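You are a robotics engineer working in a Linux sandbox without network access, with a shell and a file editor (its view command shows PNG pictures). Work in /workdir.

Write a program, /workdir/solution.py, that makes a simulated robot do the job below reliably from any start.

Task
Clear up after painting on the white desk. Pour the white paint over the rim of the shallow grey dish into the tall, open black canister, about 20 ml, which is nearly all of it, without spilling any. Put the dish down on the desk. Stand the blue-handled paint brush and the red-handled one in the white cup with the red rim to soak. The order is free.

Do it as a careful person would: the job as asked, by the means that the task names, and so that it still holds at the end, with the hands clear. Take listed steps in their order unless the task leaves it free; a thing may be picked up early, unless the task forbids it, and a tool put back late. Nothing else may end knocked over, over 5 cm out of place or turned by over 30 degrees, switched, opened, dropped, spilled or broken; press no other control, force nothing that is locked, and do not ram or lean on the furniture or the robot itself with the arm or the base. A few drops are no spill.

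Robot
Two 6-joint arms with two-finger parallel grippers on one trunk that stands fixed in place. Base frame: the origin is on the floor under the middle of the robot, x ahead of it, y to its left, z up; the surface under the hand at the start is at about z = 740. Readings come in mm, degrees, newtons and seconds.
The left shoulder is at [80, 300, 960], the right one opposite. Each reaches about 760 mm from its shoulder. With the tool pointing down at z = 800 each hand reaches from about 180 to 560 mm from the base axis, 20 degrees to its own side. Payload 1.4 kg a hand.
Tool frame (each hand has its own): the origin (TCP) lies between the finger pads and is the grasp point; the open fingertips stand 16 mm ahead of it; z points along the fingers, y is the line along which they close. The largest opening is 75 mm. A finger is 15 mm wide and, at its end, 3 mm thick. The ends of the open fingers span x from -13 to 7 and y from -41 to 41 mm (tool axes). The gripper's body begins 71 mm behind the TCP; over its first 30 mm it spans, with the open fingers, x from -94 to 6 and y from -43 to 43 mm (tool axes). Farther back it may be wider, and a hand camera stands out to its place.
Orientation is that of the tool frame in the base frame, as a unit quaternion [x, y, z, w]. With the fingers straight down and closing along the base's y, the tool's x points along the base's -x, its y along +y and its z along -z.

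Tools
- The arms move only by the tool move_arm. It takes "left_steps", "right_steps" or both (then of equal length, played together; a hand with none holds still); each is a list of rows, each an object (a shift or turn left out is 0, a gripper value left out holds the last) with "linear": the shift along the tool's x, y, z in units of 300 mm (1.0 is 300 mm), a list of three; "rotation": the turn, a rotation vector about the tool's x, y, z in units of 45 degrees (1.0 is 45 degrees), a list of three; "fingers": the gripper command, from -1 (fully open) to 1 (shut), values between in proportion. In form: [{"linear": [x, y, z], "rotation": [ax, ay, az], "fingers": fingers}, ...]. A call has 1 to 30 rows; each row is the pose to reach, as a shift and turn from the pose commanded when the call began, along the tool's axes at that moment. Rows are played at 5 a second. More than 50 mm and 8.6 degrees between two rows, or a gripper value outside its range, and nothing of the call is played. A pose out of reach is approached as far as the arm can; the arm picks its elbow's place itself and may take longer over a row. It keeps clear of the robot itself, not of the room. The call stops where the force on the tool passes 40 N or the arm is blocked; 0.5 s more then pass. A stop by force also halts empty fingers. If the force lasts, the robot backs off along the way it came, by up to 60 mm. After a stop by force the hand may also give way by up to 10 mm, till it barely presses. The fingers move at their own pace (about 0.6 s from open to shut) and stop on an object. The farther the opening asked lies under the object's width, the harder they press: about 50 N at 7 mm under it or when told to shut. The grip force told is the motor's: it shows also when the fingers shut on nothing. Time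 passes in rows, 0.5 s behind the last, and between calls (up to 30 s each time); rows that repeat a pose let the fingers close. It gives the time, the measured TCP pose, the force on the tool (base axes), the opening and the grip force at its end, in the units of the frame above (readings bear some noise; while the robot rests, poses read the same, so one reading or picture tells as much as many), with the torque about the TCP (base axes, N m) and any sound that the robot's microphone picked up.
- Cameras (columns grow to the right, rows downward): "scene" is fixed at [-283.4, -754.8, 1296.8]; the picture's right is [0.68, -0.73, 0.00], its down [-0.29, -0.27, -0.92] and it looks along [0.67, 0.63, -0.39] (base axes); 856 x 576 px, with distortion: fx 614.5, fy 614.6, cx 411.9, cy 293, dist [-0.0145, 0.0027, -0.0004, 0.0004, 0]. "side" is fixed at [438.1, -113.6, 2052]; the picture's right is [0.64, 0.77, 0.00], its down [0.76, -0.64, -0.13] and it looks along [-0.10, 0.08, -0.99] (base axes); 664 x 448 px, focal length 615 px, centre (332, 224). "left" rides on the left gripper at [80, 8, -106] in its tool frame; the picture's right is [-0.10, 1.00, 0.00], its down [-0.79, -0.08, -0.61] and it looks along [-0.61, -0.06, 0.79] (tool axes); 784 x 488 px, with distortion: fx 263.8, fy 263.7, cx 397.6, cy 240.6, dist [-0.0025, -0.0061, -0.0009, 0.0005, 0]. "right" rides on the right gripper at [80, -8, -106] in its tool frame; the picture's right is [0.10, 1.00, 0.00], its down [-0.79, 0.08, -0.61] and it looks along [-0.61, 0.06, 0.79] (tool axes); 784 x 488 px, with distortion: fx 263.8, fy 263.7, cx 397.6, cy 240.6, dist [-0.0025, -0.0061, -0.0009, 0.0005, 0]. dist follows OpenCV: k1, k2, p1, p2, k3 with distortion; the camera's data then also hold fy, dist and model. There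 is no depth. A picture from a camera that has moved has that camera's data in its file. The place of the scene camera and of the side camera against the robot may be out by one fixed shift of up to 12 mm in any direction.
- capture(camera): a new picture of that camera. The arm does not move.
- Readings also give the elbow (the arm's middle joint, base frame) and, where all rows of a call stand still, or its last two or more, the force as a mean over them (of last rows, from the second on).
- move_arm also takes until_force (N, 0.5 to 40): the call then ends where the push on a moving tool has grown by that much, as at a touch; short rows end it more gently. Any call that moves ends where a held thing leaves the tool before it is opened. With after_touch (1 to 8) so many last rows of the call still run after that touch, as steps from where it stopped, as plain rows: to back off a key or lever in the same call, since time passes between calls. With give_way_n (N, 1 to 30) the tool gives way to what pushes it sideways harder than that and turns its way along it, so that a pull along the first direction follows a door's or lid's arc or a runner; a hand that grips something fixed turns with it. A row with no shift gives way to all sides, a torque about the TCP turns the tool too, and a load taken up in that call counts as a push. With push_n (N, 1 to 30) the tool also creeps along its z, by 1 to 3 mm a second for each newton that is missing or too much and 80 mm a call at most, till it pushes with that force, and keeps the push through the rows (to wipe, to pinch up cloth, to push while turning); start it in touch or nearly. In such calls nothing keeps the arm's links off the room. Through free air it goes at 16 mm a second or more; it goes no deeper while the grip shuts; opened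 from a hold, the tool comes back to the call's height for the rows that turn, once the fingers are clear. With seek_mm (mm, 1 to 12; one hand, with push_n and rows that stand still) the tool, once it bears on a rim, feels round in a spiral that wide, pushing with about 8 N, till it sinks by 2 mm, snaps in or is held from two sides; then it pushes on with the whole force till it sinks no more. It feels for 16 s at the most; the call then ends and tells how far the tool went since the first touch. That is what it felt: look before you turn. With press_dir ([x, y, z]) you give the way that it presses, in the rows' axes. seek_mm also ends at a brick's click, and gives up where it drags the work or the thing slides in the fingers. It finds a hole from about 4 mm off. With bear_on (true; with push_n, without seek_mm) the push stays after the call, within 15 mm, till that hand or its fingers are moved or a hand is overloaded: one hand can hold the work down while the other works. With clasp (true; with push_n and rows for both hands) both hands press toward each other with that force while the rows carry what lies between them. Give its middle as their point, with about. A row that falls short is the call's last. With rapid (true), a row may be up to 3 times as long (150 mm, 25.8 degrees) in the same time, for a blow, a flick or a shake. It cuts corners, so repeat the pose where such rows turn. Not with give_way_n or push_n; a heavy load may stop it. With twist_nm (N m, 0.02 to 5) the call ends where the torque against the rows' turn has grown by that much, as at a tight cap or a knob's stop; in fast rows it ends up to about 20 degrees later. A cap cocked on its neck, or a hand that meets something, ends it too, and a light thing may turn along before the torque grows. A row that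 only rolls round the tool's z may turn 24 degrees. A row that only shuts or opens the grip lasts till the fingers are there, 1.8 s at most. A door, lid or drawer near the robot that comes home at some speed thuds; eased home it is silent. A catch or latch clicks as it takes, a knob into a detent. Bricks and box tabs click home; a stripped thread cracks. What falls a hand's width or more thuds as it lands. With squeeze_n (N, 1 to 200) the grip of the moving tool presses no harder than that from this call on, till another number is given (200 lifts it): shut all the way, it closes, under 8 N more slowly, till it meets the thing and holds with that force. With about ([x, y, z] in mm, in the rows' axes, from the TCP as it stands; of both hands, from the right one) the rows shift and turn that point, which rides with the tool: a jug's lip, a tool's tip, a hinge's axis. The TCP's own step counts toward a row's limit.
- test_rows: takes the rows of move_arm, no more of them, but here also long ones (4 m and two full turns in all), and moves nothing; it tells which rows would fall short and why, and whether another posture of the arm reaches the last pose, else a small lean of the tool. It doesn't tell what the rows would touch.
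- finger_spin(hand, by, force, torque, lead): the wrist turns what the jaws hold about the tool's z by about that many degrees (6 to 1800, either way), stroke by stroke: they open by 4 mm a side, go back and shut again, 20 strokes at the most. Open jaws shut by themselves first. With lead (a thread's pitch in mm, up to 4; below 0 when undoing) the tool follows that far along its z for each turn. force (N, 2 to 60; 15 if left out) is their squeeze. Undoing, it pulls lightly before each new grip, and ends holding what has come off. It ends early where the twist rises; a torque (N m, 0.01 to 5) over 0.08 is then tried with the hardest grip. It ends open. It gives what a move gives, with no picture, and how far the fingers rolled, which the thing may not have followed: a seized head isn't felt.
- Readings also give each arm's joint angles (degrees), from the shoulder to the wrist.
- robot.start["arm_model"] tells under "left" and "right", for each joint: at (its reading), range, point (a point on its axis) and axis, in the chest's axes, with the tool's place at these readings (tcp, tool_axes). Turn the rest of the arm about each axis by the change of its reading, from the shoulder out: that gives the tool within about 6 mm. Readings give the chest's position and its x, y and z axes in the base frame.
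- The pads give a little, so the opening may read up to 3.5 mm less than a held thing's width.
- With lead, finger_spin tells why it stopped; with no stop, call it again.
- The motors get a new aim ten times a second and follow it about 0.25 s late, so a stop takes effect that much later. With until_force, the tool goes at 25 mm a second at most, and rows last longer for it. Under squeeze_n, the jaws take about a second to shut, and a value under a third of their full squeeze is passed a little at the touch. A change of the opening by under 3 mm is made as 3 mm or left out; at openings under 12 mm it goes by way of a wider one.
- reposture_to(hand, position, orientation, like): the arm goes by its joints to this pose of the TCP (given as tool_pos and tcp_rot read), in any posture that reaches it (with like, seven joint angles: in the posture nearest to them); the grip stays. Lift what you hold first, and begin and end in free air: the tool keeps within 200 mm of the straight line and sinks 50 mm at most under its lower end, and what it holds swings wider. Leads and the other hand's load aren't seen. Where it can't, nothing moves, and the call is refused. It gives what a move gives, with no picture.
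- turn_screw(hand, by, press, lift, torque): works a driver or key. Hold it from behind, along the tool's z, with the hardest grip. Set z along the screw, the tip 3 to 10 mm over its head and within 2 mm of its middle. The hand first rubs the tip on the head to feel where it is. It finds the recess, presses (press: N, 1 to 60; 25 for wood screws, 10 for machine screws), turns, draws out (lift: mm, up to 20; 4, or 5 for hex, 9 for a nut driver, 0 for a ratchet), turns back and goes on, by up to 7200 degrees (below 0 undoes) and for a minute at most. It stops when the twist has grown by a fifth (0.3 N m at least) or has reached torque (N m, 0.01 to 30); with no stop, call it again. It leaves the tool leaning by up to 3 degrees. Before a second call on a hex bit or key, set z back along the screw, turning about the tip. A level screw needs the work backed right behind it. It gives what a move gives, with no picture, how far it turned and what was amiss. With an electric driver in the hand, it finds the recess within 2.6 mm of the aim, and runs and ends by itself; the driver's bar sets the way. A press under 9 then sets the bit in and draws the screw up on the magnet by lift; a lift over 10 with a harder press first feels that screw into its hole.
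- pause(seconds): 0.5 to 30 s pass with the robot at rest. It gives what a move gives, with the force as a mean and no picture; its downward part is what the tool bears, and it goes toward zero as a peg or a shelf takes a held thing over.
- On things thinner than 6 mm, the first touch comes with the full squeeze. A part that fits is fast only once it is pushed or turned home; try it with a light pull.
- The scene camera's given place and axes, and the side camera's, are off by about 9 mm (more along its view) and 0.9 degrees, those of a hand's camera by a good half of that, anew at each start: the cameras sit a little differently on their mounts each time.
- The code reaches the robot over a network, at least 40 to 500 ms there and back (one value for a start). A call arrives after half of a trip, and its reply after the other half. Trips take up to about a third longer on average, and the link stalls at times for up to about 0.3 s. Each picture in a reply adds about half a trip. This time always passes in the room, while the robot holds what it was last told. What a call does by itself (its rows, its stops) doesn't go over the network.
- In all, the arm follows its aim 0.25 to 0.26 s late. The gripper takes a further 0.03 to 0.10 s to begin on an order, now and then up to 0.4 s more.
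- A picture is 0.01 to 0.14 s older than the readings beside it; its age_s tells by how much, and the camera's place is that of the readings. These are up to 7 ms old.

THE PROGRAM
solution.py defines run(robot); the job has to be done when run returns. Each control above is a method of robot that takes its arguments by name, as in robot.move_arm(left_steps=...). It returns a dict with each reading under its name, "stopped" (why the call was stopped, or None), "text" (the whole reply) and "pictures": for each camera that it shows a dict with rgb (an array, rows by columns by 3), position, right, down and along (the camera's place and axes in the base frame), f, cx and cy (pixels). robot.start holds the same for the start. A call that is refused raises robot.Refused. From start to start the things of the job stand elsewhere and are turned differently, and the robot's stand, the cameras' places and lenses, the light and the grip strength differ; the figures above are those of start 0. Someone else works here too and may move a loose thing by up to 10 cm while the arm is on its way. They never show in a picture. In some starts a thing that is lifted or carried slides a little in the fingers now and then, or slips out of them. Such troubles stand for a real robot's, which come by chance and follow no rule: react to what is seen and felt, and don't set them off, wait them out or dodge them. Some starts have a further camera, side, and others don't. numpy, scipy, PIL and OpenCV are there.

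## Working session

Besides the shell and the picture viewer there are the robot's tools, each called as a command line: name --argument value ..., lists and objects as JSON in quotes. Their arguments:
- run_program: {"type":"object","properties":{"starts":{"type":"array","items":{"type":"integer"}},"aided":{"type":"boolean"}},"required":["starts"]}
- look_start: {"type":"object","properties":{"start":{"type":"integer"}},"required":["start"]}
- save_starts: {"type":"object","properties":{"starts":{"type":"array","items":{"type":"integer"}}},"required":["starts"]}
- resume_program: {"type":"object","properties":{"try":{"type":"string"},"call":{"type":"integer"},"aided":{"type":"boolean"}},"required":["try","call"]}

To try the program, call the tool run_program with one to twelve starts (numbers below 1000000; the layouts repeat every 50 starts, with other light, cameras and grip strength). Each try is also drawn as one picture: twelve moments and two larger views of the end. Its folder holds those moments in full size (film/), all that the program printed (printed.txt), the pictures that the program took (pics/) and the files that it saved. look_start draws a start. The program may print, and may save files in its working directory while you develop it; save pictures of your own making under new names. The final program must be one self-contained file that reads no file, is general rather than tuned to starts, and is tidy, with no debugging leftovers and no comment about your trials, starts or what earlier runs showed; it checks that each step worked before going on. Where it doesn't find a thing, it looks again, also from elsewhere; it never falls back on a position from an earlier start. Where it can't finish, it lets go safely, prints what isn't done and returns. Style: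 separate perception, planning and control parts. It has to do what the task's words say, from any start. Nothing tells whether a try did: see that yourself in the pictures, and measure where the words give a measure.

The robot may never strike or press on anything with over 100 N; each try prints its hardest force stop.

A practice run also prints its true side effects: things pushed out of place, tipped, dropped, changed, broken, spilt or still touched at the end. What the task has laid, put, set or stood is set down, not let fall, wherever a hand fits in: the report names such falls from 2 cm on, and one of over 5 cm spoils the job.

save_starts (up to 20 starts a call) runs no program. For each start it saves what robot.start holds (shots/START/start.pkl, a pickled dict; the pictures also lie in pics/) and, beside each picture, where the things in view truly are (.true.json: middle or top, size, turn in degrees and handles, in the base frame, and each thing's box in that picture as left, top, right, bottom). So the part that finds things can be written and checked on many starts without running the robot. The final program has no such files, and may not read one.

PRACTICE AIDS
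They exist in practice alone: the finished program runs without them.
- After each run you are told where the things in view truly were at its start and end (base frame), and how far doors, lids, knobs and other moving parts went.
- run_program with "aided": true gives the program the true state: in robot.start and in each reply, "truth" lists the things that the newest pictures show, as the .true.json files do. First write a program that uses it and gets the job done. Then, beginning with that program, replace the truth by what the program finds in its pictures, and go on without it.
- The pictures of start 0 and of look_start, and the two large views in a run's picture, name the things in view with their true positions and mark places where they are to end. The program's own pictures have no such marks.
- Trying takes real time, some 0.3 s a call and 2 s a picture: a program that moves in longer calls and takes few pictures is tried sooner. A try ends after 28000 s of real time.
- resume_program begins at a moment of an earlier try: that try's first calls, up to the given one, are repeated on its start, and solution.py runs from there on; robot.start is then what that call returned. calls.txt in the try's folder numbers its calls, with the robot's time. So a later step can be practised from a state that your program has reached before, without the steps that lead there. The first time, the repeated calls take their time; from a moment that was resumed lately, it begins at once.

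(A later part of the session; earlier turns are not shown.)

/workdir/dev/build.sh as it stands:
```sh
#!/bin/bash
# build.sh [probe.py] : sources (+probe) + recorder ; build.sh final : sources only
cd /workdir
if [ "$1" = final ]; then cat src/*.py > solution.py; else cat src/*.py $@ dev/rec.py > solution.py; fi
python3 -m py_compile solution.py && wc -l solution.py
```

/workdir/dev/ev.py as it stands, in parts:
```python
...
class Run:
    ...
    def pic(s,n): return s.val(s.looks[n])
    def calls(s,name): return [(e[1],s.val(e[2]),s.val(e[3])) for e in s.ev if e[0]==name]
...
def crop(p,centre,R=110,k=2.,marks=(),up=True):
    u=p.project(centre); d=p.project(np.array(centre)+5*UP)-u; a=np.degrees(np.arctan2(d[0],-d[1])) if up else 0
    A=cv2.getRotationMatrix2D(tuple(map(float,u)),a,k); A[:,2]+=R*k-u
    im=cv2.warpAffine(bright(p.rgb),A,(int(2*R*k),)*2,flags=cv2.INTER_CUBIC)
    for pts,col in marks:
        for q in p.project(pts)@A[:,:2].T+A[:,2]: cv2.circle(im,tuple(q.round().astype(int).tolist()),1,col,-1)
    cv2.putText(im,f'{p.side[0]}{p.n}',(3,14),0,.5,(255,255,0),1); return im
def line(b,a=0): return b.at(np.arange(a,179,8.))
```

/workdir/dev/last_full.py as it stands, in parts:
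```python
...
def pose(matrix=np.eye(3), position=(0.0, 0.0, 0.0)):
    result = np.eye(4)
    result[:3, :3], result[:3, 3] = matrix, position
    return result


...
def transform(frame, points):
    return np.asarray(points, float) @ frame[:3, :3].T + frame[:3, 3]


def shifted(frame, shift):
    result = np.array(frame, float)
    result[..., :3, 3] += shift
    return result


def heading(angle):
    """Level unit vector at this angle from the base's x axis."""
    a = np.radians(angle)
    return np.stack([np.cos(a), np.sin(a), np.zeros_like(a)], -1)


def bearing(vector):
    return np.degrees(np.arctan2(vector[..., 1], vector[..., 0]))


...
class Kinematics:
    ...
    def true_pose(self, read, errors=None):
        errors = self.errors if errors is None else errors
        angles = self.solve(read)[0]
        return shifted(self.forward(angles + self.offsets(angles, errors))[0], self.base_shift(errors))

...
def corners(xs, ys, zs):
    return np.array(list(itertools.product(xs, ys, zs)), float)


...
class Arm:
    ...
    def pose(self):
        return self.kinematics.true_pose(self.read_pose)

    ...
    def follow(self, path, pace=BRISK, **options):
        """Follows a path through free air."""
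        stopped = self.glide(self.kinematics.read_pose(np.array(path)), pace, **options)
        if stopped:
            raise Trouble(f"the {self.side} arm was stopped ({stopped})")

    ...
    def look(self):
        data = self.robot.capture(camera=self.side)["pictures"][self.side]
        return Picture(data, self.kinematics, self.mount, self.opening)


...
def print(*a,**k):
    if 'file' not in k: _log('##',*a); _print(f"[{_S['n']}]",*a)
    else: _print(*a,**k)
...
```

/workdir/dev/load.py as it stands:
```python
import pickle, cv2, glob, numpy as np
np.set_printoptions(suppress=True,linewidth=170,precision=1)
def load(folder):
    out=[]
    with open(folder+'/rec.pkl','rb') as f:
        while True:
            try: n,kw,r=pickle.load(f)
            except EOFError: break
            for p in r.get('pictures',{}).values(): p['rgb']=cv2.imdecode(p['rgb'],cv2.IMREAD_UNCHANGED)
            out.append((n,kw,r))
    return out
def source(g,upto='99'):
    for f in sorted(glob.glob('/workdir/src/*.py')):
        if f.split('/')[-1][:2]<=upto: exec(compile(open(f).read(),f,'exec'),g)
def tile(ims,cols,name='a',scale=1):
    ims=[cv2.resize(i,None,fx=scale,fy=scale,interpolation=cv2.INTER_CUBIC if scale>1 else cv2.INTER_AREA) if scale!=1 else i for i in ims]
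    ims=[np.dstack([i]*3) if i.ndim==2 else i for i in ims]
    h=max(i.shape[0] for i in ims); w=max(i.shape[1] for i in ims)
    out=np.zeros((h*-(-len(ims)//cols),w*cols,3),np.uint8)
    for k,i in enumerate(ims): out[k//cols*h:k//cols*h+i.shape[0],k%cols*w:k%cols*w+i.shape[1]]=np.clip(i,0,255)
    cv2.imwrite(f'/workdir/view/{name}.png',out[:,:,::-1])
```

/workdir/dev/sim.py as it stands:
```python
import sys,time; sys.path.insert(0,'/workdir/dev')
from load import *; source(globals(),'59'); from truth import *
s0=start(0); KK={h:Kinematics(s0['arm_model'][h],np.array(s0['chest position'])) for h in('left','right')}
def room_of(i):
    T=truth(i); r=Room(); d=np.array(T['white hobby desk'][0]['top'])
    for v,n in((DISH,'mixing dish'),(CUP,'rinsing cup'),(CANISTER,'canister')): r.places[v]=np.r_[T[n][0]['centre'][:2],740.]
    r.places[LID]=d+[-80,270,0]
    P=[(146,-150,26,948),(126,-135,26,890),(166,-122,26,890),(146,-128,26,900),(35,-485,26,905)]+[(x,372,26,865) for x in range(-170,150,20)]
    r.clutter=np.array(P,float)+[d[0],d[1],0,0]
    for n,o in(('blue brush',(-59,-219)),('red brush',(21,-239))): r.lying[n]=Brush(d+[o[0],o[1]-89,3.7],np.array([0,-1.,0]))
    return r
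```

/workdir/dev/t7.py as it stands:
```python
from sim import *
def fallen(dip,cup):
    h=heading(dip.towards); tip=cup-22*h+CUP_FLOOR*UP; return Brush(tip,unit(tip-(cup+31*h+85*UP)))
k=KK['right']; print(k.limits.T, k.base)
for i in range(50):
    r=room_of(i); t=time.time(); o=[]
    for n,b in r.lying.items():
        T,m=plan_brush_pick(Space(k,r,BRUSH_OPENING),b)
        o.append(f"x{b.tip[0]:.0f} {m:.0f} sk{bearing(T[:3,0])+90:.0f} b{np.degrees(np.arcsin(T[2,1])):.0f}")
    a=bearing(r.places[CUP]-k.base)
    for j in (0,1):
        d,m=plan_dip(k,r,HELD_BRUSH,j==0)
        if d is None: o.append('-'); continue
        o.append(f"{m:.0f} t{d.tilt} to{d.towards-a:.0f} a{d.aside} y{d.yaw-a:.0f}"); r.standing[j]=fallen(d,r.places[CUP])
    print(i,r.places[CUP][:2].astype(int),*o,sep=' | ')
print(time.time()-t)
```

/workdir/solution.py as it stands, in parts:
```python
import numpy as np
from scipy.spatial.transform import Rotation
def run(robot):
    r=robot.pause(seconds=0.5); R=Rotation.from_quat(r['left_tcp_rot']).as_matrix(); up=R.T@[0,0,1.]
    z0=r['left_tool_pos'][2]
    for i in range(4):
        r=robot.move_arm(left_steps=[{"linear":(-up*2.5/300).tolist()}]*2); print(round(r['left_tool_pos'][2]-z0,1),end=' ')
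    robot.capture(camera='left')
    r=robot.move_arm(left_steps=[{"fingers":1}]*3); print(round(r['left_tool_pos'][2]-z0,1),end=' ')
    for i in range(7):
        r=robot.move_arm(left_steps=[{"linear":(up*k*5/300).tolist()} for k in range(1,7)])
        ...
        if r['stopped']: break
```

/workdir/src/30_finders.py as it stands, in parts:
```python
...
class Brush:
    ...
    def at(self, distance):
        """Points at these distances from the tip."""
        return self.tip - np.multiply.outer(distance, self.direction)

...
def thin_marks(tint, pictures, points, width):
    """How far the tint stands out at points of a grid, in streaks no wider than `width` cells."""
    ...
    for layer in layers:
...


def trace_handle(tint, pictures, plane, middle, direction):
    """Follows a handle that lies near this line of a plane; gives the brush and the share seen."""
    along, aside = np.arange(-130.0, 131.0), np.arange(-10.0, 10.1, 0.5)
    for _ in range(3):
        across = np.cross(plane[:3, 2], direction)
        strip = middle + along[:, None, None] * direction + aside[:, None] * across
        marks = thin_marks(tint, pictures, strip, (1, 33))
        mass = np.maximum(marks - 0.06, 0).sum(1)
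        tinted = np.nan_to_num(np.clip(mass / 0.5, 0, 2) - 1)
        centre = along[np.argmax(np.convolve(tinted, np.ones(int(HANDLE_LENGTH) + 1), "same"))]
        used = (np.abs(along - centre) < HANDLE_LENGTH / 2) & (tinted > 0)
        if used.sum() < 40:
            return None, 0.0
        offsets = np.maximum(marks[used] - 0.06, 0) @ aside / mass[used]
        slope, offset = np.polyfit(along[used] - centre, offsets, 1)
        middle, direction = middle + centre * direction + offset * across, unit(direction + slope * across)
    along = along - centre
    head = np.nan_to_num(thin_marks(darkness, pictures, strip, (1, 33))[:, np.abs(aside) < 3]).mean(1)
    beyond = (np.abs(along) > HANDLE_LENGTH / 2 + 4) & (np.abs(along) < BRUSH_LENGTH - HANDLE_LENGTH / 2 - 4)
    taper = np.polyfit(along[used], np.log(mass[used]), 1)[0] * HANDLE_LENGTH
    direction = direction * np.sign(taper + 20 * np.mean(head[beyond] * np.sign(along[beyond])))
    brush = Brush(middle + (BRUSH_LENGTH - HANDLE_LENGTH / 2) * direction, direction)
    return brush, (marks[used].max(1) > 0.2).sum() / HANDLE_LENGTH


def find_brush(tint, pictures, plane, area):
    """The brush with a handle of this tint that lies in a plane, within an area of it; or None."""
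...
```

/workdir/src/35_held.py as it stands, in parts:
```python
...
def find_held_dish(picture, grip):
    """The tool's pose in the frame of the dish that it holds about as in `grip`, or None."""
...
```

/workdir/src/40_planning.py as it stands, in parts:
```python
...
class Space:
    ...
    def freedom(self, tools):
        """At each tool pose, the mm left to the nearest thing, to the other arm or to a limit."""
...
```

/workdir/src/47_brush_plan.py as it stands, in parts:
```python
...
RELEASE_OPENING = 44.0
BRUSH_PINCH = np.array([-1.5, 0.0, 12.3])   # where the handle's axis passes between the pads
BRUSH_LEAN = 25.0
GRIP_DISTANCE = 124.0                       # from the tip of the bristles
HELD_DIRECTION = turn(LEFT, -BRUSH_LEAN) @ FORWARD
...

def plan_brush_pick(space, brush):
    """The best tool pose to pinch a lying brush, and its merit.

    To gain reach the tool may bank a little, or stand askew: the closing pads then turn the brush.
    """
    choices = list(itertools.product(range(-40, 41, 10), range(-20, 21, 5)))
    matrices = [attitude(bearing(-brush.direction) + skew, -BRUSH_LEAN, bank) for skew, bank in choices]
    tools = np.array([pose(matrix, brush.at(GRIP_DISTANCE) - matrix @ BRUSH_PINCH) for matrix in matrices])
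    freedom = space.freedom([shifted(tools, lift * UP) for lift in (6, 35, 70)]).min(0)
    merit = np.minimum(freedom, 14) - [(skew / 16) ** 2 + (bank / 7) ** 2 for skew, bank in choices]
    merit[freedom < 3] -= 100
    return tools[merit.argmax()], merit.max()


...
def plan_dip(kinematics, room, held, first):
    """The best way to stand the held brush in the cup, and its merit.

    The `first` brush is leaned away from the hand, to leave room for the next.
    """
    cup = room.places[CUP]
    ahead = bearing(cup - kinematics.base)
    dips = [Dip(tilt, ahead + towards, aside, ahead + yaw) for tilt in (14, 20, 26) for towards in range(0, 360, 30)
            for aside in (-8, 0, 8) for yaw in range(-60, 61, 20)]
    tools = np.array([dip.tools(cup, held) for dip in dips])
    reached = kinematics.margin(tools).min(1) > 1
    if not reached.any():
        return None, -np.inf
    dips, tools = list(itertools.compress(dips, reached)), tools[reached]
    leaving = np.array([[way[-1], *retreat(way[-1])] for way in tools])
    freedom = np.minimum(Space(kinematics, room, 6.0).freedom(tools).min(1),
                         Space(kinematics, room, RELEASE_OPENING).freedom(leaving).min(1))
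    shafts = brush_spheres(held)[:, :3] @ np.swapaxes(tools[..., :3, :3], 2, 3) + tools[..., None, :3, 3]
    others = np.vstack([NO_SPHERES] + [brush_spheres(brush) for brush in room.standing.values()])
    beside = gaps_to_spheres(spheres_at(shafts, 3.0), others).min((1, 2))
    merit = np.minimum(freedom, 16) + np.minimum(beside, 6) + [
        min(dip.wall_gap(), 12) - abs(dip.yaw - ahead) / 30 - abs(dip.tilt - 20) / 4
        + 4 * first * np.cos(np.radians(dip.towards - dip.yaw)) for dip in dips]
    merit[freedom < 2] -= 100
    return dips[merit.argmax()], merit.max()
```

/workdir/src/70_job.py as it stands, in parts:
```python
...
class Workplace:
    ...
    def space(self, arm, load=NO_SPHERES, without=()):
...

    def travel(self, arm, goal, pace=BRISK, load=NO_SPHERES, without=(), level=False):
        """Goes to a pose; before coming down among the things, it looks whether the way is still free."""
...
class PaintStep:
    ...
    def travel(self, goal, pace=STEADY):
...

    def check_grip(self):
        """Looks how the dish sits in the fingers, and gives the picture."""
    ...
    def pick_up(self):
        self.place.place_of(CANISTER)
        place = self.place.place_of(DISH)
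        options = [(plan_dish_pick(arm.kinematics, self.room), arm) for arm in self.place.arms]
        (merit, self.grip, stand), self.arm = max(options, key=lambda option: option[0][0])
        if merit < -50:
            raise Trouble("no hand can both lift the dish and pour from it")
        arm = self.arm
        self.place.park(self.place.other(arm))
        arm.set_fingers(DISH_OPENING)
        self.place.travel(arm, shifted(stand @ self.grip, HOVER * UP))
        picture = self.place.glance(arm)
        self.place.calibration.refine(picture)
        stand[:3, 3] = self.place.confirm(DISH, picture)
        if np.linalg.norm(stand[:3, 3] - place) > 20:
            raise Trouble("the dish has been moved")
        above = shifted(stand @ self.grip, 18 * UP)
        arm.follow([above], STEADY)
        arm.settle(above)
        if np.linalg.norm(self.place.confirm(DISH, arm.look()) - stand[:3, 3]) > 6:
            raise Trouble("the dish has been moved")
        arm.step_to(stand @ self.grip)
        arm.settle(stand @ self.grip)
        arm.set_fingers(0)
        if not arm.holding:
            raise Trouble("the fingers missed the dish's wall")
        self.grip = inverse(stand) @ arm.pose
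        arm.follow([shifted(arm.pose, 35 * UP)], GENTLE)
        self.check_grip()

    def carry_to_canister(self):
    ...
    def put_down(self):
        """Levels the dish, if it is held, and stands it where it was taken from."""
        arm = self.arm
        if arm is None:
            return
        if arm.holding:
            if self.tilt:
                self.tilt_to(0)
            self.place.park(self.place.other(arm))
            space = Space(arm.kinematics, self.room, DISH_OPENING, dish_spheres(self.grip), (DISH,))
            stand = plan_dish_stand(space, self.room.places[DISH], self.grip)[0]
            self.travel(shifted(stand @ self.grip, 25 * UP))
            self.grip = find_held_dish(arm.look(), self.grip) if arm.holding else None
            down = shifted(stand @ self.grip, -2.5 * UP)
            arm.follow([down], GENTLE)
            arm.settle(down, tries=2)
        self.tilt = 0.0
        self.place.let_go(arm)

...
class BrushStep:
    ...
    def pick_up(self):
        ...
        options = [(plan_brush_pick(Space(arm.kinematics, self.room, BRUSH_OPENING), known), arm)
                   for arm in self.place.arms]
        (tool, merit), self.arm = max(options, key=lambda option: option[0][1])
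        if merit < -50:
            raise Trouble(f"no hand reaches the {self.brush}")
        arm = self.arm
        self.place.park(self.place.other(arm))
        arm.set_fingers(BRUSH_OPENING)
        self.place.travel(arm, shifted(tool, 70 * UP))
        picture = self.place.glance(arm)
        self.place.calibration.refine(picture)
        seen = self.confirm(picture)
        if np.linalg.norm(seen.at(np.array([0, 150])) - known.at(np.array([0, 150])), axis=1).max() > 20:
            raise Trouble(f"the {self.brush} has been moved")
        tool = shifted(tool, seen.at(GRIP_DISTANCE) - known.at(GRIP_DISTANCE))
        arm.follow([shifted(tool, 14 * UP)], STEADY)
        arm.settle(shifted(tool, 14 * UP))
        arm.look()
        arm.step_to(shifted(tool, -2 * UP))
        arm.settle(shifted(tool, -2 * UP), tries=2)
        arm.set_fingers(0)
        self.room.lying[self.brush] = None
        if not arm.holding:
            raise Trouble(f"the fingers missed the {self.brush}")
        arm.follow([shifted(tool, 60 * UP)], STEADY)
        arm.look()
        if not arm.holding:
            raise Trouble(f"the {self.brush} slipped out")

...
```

View /workdir/view/a.png

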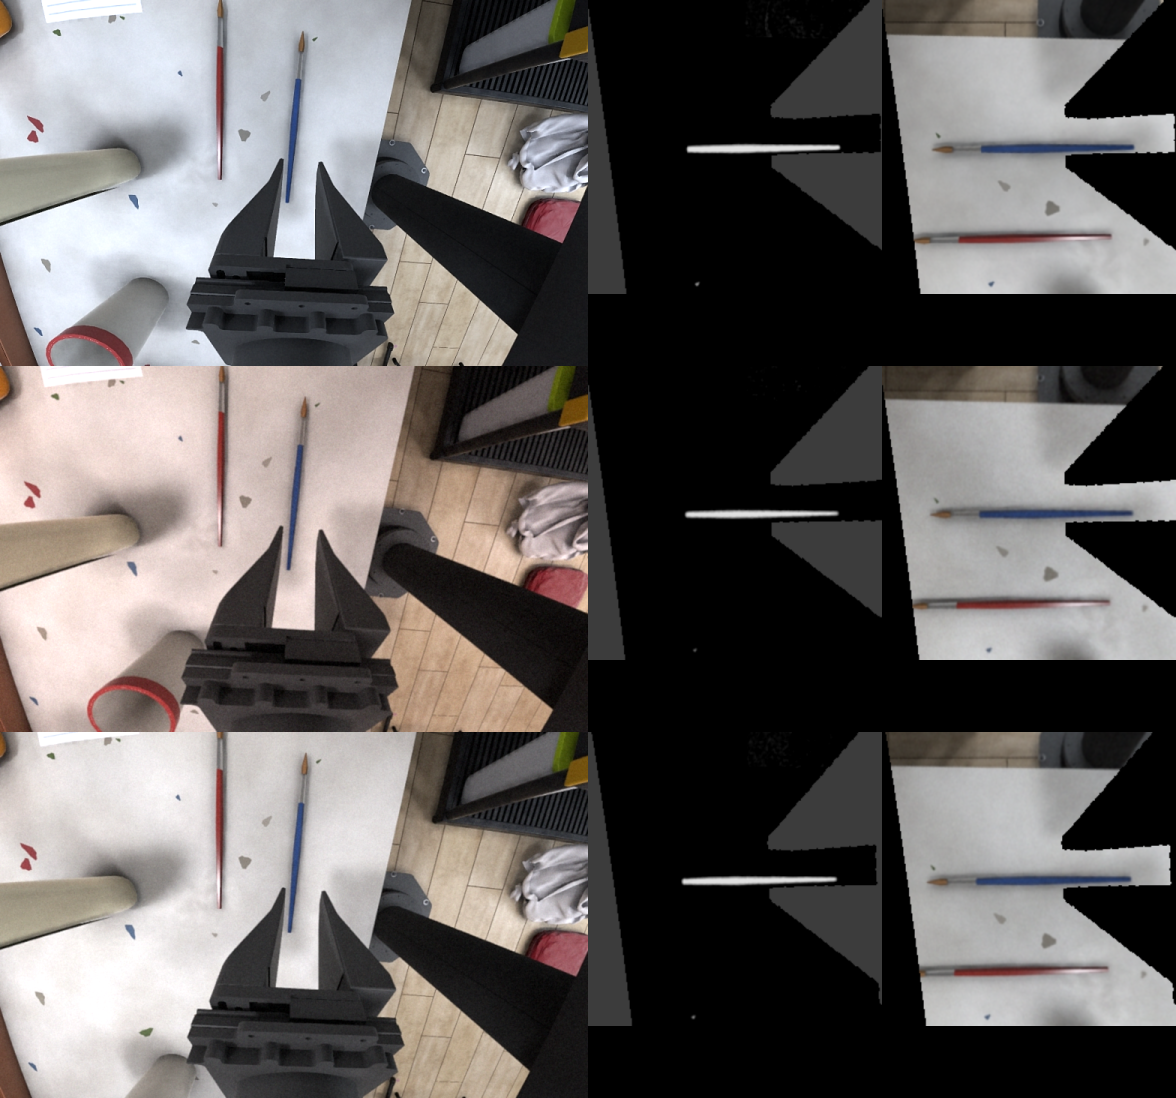

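```bash
cd /workdir && python3 - <<'EOF'
p='src/30_finders.py'; s=open(p).read()
s=s.replace("""        marks = thin_marks(tint, pictures, strip, (1, 33))
        mass = np.maximum(marks - 0.06, 0).sum(1)
        tinted = np.nan_to_num(np.clip(mass / 0.5, 0, 2) - 1)
""","""        marks = thin_marks(tint, pictures, strip, (1, 33))
        seen, marks = np.isfinite(marks[:, len(aside) // 2]), np.nan_to_num(marks)
        mass = np.maximum(marks - 0.06, 0).sum(1)
        tinted = seen * (np.clip(mass / 0.5, 0, 2) - 1)
""")
open(p,'w').write(s)
EOF
cat > dev/t15.py <<'EOF'
from ev import *
ims=[]
for pat,a,b in(('011_start2',138,148),('011_start40',159,169),('011_start2',164,174)):
    r=Run(pat); k=r.pic([n for n in r.looks if a<n<b][-1]).kinematics
    B=[c for c in r.calls('find_brush') if a-4<=c[0]<b][-1][2]
    for i in range(a,b):
        n,kw,x=r.L[i]
        if n=='move_arm':
            T=k.true_pose(pose(Rotation.from_quat(x['right_tcp_rot']).as_matrix(),x['right_tool_pos'])); w=x['right_width']/2
            low=transform(T,corners((-3,),(-w-2,w+2),(15,)))
            print(i,'pinch-brush',transform(T,BRUSH_PINCH)-B.at(124),'tips z',low[:,2]-740,'F',x['right_force'],'att',round(bearing(T[:3,0])+90),np.degrees(np.arcsin(T[2,:2])))
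    p=r.pic([n for n in r.looks if a<n<b][-1]); ims.append(crop(p,transform(p.tool,BRUSH_PINCH),90,2.5,[(line(B),(0,255,0))],up=False)); print()
tile(ims,3)
for pat in('011_start3','011_start5','011_start1'):
    r=Run(pat); print([find_brush(*a) is not None for n,a,b in r.calls('find_brush') if b is None][:4])
EOF
rm -f view/*.png; cd dev; python3 t15.py
```

```text
139 pinch-brush [ 1.5  1.9 19. ] tips z [21.1 18.1] F [-1.4, 0.3, 1.1] att 19 [24.6 -5.7]
140 pinch-brush [-1.1 -0.2 11.7] tips z [13.6 11.1] F [1.4, 1.5, 0.3] att 19 [24.8 -4.8]
141 pinch-brush [ 0.6  0.5 12. ] tips z [14.  11.3] F [0.7, 0.9, 0.6] att 19 [24.9 -5.1]
142 pinch-brush [ 0.2 -0.2 11.9] tips z [13.8 11.2] F [3.0, 1.4, -0.9] att 19 [25.1 -4.9]
144 pinch-brush [0.5 0.3 4.5] tips z [6.5 3.8] F [-1.1, -0.5, 1.4] att 19 [25.  -5.1]
145 pinch-brush [ 0.4  0.5 -0.8] tips z [ 1.2 -1.5] F [0.2, 1.5, 2.3] att 19 [25.1 -5.1]
146 pinch-brush [ 0.6  0.1 -0.8] tips z [ 1.2 -1.5] F [2.3, 2.1, 2.1] att 19 [25.  -5.2]
147 pinch-brush [ 2.8 -0.3  2.9] tips z [3.7 3.4] F [0.0, 0.4, 3.6] att 19 [25.5 -5.5]

160 pinch-brush [ 2.4 -2.3 21.4] tips z [24.7 19.4] F [-6.3, -2.5, 1.2] att 16 [ 24.8 -10.3]
161 pinch-brush [ 2.4  0.  16.3] tips z [19.6 14.2] F [-4.5, -1.1, 1.4] att 16 [ 24.9 -10.4]
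162 pinch-brush [-0.7 -1.1  9.7] tips z [12.8  7.8] F [-4.4, -2.3, 0.4] att 17 [24.7 -9.6]
163 pinch-brush [-1.1 -0.8  9. ] tips z [12.1  7.1] F [-2.8, -0.6, -0.2] att 17 [24.7 -9.6]
165 pinch-brush [1.2 0.3 7.6] tips z [10.9  5.6] F [-4.8, -2.0, 2.4] att 17 [ 24.7 -10.3]
166 pinch-brush [ 1.7 -0.6  0.2] tips z [ 3.6 -1.8] F [-13.1, -6.9, 3.4] att 17 [ 24.8 -10.3]
167 pinch-brush [ 2.  -0.3  0.6] tips z [ 3.9 -1.5] F [7.2, 2.6, 2.6] att 16 [ 25.2 -10.5]
168 pinch-brush [2.9 1.4 2.9] tips z [3.9 3.2] F [-2.2, -0.5, 3.7] att 16 [ 25.2 -10.9]

165 pinch-brush [ 2.8  0.2 19.9] tips z [20.7 20.3] F [-2.8, -2.5, 1.8] att 29 [24.8 -0.8]
166 pinch-brush [-2.   0.3 11.5] tips z [11.9 12.2] F [-3.5, -2.8, 0.9] att 30 [24.8  0.6]
167 pinch-brush [ 0.1  0.3 11.5] tips z [12.1 12.1] F [-1.8, -1.6, 0.9] att 29 [25. -0.]
168 pinch-brush [ 0.3  0.1 11.8] tips z [12.4 12.4] F [2.6, 1.1, -1.1] att 29 [24.9 -0. ]
170 pinch-brush [1.2 0.4 6.2] tips z [7.  6.6] F [-0.5, -0.2, 2.6] att 29 [25.2 -0.8]
171 pinch-brush [-2.2 -1.7 -2.1] tips z [-1.7 -1.3] F [-6.0, -3.0, 3.3] att 30 [25.4  0.8]
172 pinch-brush [-1.9 -1.7 -2. ] tips z [-1.5 -1.3] F [-5.4, -2.1, 3.4] att 29 [25.4  0.5]
173 pinch-brush [ 1.  -1.1  1. ] tips z [1.6 1.6] F [-2.1, -1.2, 2.6] att 29 [26.1 -0.2]

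[True, True, True, True]
[True, True, True, True]
[True]
```

View /workdir/view/a.png

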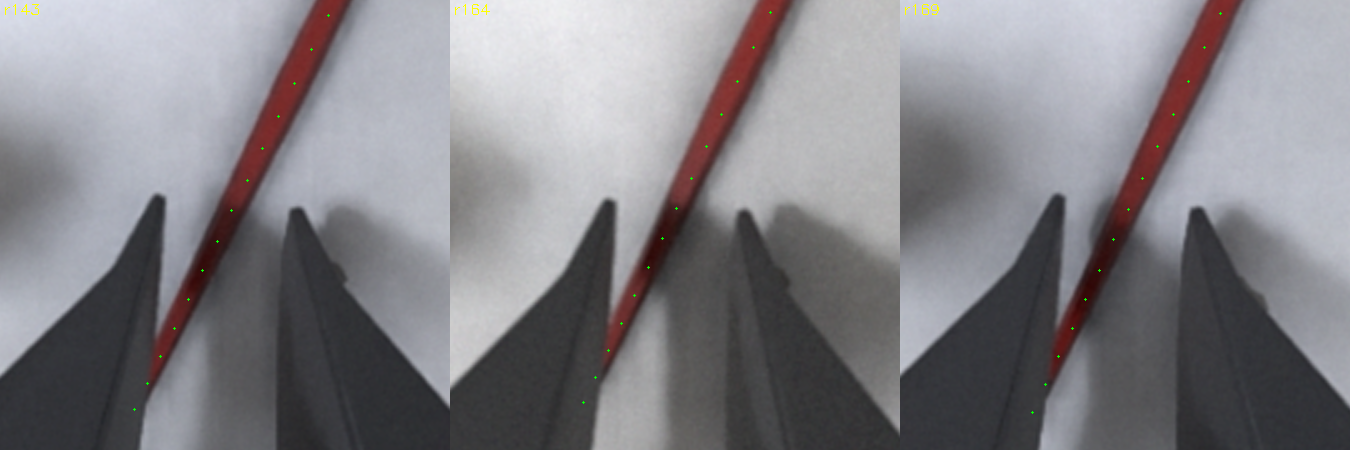

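```bash
cd /workdir && cat > dev/t16.py <<'EOF'
from ev import *
ims=[]
for f in sorted(glob.glob('/workdir/runs/'+sys.argv[1]+'*')):
    r=Run(f.split('/')[-1]); M=[(i,kw,x) for i,(n,kw,x) in enumerate(r.L) if n=='move_arm' and 'right_steps' in kw]
    for j,(i,kw,x) in enumerate(M):
        if kw['right_steps'][0].get('fingers')==1:
            k=r.pic([n for n in r.looks if n<i and r.looks[n][2]=='right'][-1]).kinematics
            Ts=[k.true_pose(pose(Rotation.from_quat(y['right_tcp_rot']).as_matrix(),y['right_tool_pos'])) for y in(M[j-1][2],x)]
            print(f[-8:],i,'z',[round(transform(T,[-3,0,15])[2]-740,1) for T in Ts],'d',Ts[1][:3,3]-Ts[0][:3,3],'w',x['right_width'],'skew',round(bearing(Ts[0][:3,0])+90),'bank',round(np.degrees(np.arcsin(Ts[0][2,1]))))
    for n,a,b in r.calls('find_held_brush')[:1]:
        T=a[2]; ims.append(crop(a[1],transform(T,BRUSH_PINCH),25,7,[(transform(T,corners((-3,6.5),(0,),(15,0))),(0,255,0))]))
tile(ims[:4],4)
EOF
rm -f view/*.png; cd dev; python3 t16.py 011
```

```text
1_start0 110 z [np.float64(1.2), np.float64(1.0)] d [-1.2 -1.2 -0.3] w 5.1 skew 1 bank 0
1_start0 143 z [np.float64(-0.0), np.float64(0.2)] d [-0.  -0.6  0.2] w 5.1 skew 2 bank 0
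1_start1 125 z [np.float64(1.8), np.float64(1.5)] d [-1.5 -0.9 -0.3] w 4.5 skew 1 bank 0
1_start1 159 z [np.float64(-0.4), np.float64(0.5)] d [-1.8 -1.1  0.9] w 4.5 skew 12 bank 0
1_start2 111 z [np.float64(0.1), np.float64(0.0)] d [-0.   0.2 -0.1] w 5.0 skew 1 bank 0
1_start2 147 z [np.float64(-0.2), np.float64(3.6)] d [ 2.1 -0.4  3.7] w 0.0 skew 19 bank -5
1_start2 173 z [np.float64(-1.4), np.float64(1.6)] d [2.7 0.6 2.9] w 3.9 skew 29 bank 0
_start40 131 z [np.float64(-0.0), np.float64(-0.3)] d [-4.4 -1.3 -0.3] w 5.0 skew 11 bank 0
_start40 168 z [np.float64(1.2), np.float64(3.6)] d [0.9 1.7 2.3] w 0.0 skew 16 bank -11
_start40 194 z [np.float64(0.9), np.float64(-0.3)] d [-1.7 -1.8 -1.2] w 4.2 skew 16 bank -11
1_start5 192 z [np.float64(-1.4), np.float64(-0.2)] d [ 2.2 -0.4  1.2] w 4.3 skew 22 bank 0
```

View /workdir/view/a.png

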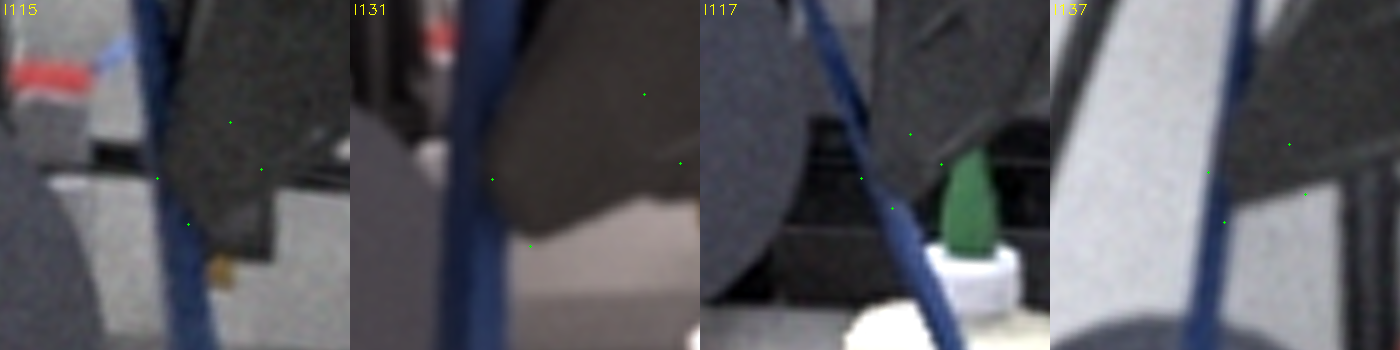

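```bash
cd /workdir && python3 - <<'EOF'
p='src/47_brush_plan.py'; s=open(p).read()
s=s.replace("BRUSH_PINCH = np.array([-1.5, 0.0, 12.3])","BRUSH_PINCH = np.array([1.0, 0.0, 12.3]) ").replace("BRUSH_LEAN = 25.0","BRUSH_LEAN = 8.0").replace("GRIP_DISTANCE = 124.0","GRIP_DISTANCE = 120.0")
s=s.replace('''def plan_brush_pick(''','''def hovering(kinematics, tool, lift):
    """A pose over a pinch, drawn back a little to where the arm reaches more easily."""
    return shifted(tool, lift * UP - lift**2 / 200 * heading(bearing(tool[..., :3, 3] - kinematics.base)))


def plan_brush_pick(''')
s=s.replace("range(-40, 41, 10), range(-20, 21, 5)","range(-30, 31, 6), range(-21, 22, 3)")
s=s.replace("space.freedom([shifted(tools, lift * UP) for lift in (6, 35, 70)])","space.freedom([hovering(space.kinematics, tools, lift) for lift in (8, 35, 70)])")
s=s.replace("merit = np.minimum(freedom, 14) - [(skew / 16) ** 2 + (bank / 7) ** 2","merit = np.minimum(freedom, 12) - [(skew / 9) ** 2 + (bank / 6) ** 2")
s=s.replace("for tilt in (14, 20, 26)","for tilt in (8, 14, 20, 26)")
open(p,'w').write(s)
EOF
cd dev; python3 t7.py | awk 'NR>2' | sed 's/ | /|/g' | awk -F'|' '{ if ($4 !~ /sk-?0 b-?0/ || $5+0<33 || $6+0<25) print }' | cut -c1-120
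```

```text
0|[605 -23]|x401 12 sk-0 b0|x481 11 sk6 b-3|38 t20 to0 a0 y0|27 t14 to0 a8 y0
1|[590  90]|x451 12 sk-0 b0|x531 11 sk6 b-3|38 t20 to0 a0 y0|27 t14 to0 a8 y0
2|[574 -48]|x451 12 sk-0 b0|x531 11 sk6 b-3|38 t20 to0 a0 y0|27 t14 to0 a8 y0
3|[627  25]|x451 12 sk-0 b0|x531 11 sk6 b-3|38 t20 to0 a0 y0|27 t14 to0 a-8 y0
4|[511 -29]|x401 12 sk-0 b0|x481 11 sk6 b-3|38 t20 to0 a0 y0|27 t14 to0 a-8 y0
5|[627  -4]|x501 12 sk-0 b0|x581 11 sk6 b-3|38 t20 to0 a0 y0|27 t14 to0 a-8 y0
6|[706 -32]|x501 12 sk-0 b0|x581 11 sk6 b-3|36 t20 to60 a0 y20|26 t14 to60 a8 y20
7|[527  -2]|x401 12 sk-0 b0|x481 11 sk6 b-3|38 t20 to0 a0 y0|27 t14 to0 a8 y0
8|[623  60]|x451 12 sk-0 b0|x531 11 sk6 b-3|37 t20 to30 a0 y0|27 t14 to30 a8 y0
9|[681 -53]|x501 12 sk-0 b0|x581 11 sk6 b-3|37 t20 to30 a0 y0|27 t14 to30 a8 y0
10|[592 121]|x451 12 sk-0 b0|x531 11 sk-0 b-3|36 t14 to0 a-8 y0|27 t14 to0 a8 y0
11|[608  29]|x451 12 sk-0 b0|x531 11 sk-0 b-3|38 t20 to0 a0 y0|27 t14 to0 a-8 y0
12|[612  59]|x451 12 sk-0 b0|x531 11 sk6 b-3|38 t20 to0 a0 y0|27 t14 to0 a-8 y0
13|[651  13]|x451 12 sk-0 b0|x531 11 sk6 b-3|37 t20 to30 a0 y0|27 t14 to30 a8 y0
14|[651 -48]|x451 12 sk-0 b0|x531 11 sk6 b-3|37 t20 to30 a0 y0|27 t14 to30 a8 y0
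15|[583  30]|x451 12 sk-0 b0|x531 11 sk-0 b-3|38 t20 to0 a0 y0|27 t14 to0 a-8 y0
16|[597 104]|x451 12 sk-0 b0|x531 11 sk-0 b-3|37 t20 to30 a0 y0|27 t14 to30 a8 y0
17|[623  91]|x451 12 sk-0 b0|x531 11 sk6 b-3|36 t14 to0 a-8 y0|27 t14 to0 a-8 y0
18|[606 -32]|x451 12 sk-0 b0|x531 11 sk6 b-3|38 t20 to0 a0 y0|27 t14 to0 a-8 y0
19|[607  69]|x451 12 sk-0 b0|x531 11 sk6 b-3|37 t20 to30 a0 y0|27 t14 to30 a8 y0
20|[586 -59]|x451 12 sk-0 b0|x531 11 sk6 b-3|38 t20 to0 a0 y0|27 t14 to0 a8 y0
21|[705  55]|x501 12 sk-0 b0|x581 11 sk6 b-3|35 t20 to90 a0 y20|27 t20 to270 a-8 y0
22|[ 601 -107]|x451 12 sk-0 b0|x531 11 sk6 b-3|38 t20 to0 a0 y0|27 t14 to0 a8 y0
23|[655 -23]|x451 12 sk-0 b0|x531 11 sk6 b-3|38 t20 to0 a0 y0|27 t14 to0 a8 y0
24|[595  14]|x451 12 sk-0 b0|x531 11 sk6 b-3|38 t20 to0 a0 y0|27 t14 to0 a-8 y0
25|[580 -72]|x401 12 sk-0 b0|x481 11 sk6 b-3|38 t20 to0 a0 y0|27 t14 to0 a-8 y0
26|[584 -82]|x401 12 sk-0 b0|x481 11 sk6 b-3|38 t20 to0 a0 y0|27 t14 to0 a8 y0
27|[541  48]|x451 12 sk-0 b0|x531 11 sk6 b-3|38 t20 to0 a0 y0|27 t14 to0 a-8 y0
28|[652   7]|x501 12 sk-0 b0|x581 11 sk6 b-3|37 t20 to30 a0 y0|27 t14 to30 a8 y0
29|[676 128]|x501 12 sk-0 b0|x581 11 sk6 b-3|35 t20 to90 a0 y20|27 t20 to270 a-8 y0
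30|[617 120]|x451 12 sk-0 b0|x531 11 sk-0 b-3|36 t20 to60 a0 y20|27 t14 to240 a8 y0
31|[618  35]|x451 12 sk-0 b0|x531 11 sk-0 b-3|38 t20 to0 a0 y0|27 t14 to0 a-8 y0
32|[622  88]|x451 12 sk-0 b0|x531 11 sk6 b-3|36 t14 to0 a-8 y0|27 t14 to0 a-8 y0
33|[607  75]|x401 12 sk-0 b0|x481 11 sk6 b-3|37 t20 to30 a0 y0|27 t14 to30 a8 y0
34|[663 -45]|x501 12 sk-0 b0|x581 11 sk6 b-3|38 t20 to0 a0 y0|27 t14 to0 a8 y0
35|[660  82]|x451 12 sk-0 b0|x531 11 sk-0 b-3|35 t20 to270 a0 y-40|27 t20 to90 a8 y0
36|[575  92]|x451 12 sk-0 b0|x531 11 sk-0 b-3|38 t20 to0 a0 y0|27 t14 to0 a-8 y0
37|[634  -5]|x451 12 sk-0 b0|x531 11 sk6 b-3|38 t20 to0 a0 y0|27 t14 to0 a-8 y0
38|[656  94]|x501 12 sk-0 b0|x581 11 sk5 b-6|36 t20 to60 a0 y0|26 t14 to60 a8 y20
39|[662 -38]|x501 12 sk-0 b0|x581 11 sk6 b-3|38 t20 to0 a0 y0|27 t14 to0 a8 y0
40|[734  46]|x551 12 sk-0 b0|x631 6 sk10 b-12|34 t20 to90 a0 y0|27 t20 to270 a8 y0
41|[550 -50]|x401 12 sk-0 b0|x481 11 sk6 b-3|38 t20 to0 a0 y0|27 t14 to0 a-8 y0
42|[634  90]|x501 12 sk-0 b0|x581 11 sk6 b-3|36 t14 to0 a-8 y0|27 t14 to0 a8 y0
43|[541  31]|x401 12 sk-0 b0|x481 11 sk6 b-3|38 t20 to0 a0 y0|27 t14 to0 a-8 y0
44|[523 -35]|x401 12 sk-0 b0|x481 11 sk6 b-3|38 t20 to0 a0 y0|27 t14 to0 a-8 y0
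45|[634 -11]|x451 12 sk-0 b0|x531 11 sk6 b-3|38 t20 to0 a0 y0|27 t14 to0 a8 y0
46|[574 -14]|x401 12 sk-0 b0|x481 11 sk6 b-3|38 t20 to0 a0 y0|27 t14 to0 a8 y0
47|[599  -6]|x451 12 sk-0 b0|x531 11 sk6 b-3|38 t20 to0 a0 y0|27 t14 to0 a-8 y0
48|[533 -91]|x451 12 sk-0 b0|x531 11 sk6 b-3|38 t20 to0 a0 y0|27 t14 to0 a8 y0
49|[704 -75]|x501 12 sk-0 b0|x581 11 sk6 b-3|36 t14 to0 a0 y0|27 t14 to0 a8 y0
0.76918625831604
```

```bash
cd /workdir && python3 - <<'EOF'
p='src/70_job.py'; s=open(p).read()
s=s.replace("self.place.travel(arm, shifted(tool, 70 * UP))","self.place.travel(arm, hovering(arm.kinematics, tool, 70))")
s=s.replace("arm.follow([shifted(tool, 60 * UP)], STEADY)","arm.follow([hovering(arm.kinematics, tool, lift) for lift in (25, 60)], STEADY)")
s=s.replace("            self.grip = find_held_dish(arm.look(), self.grip) if arm.holding else None\n","            self.check_grip()\n")
open(p,'w').write(s)
EOF
dev/build.sh
```

```text
1706 solution.py
```

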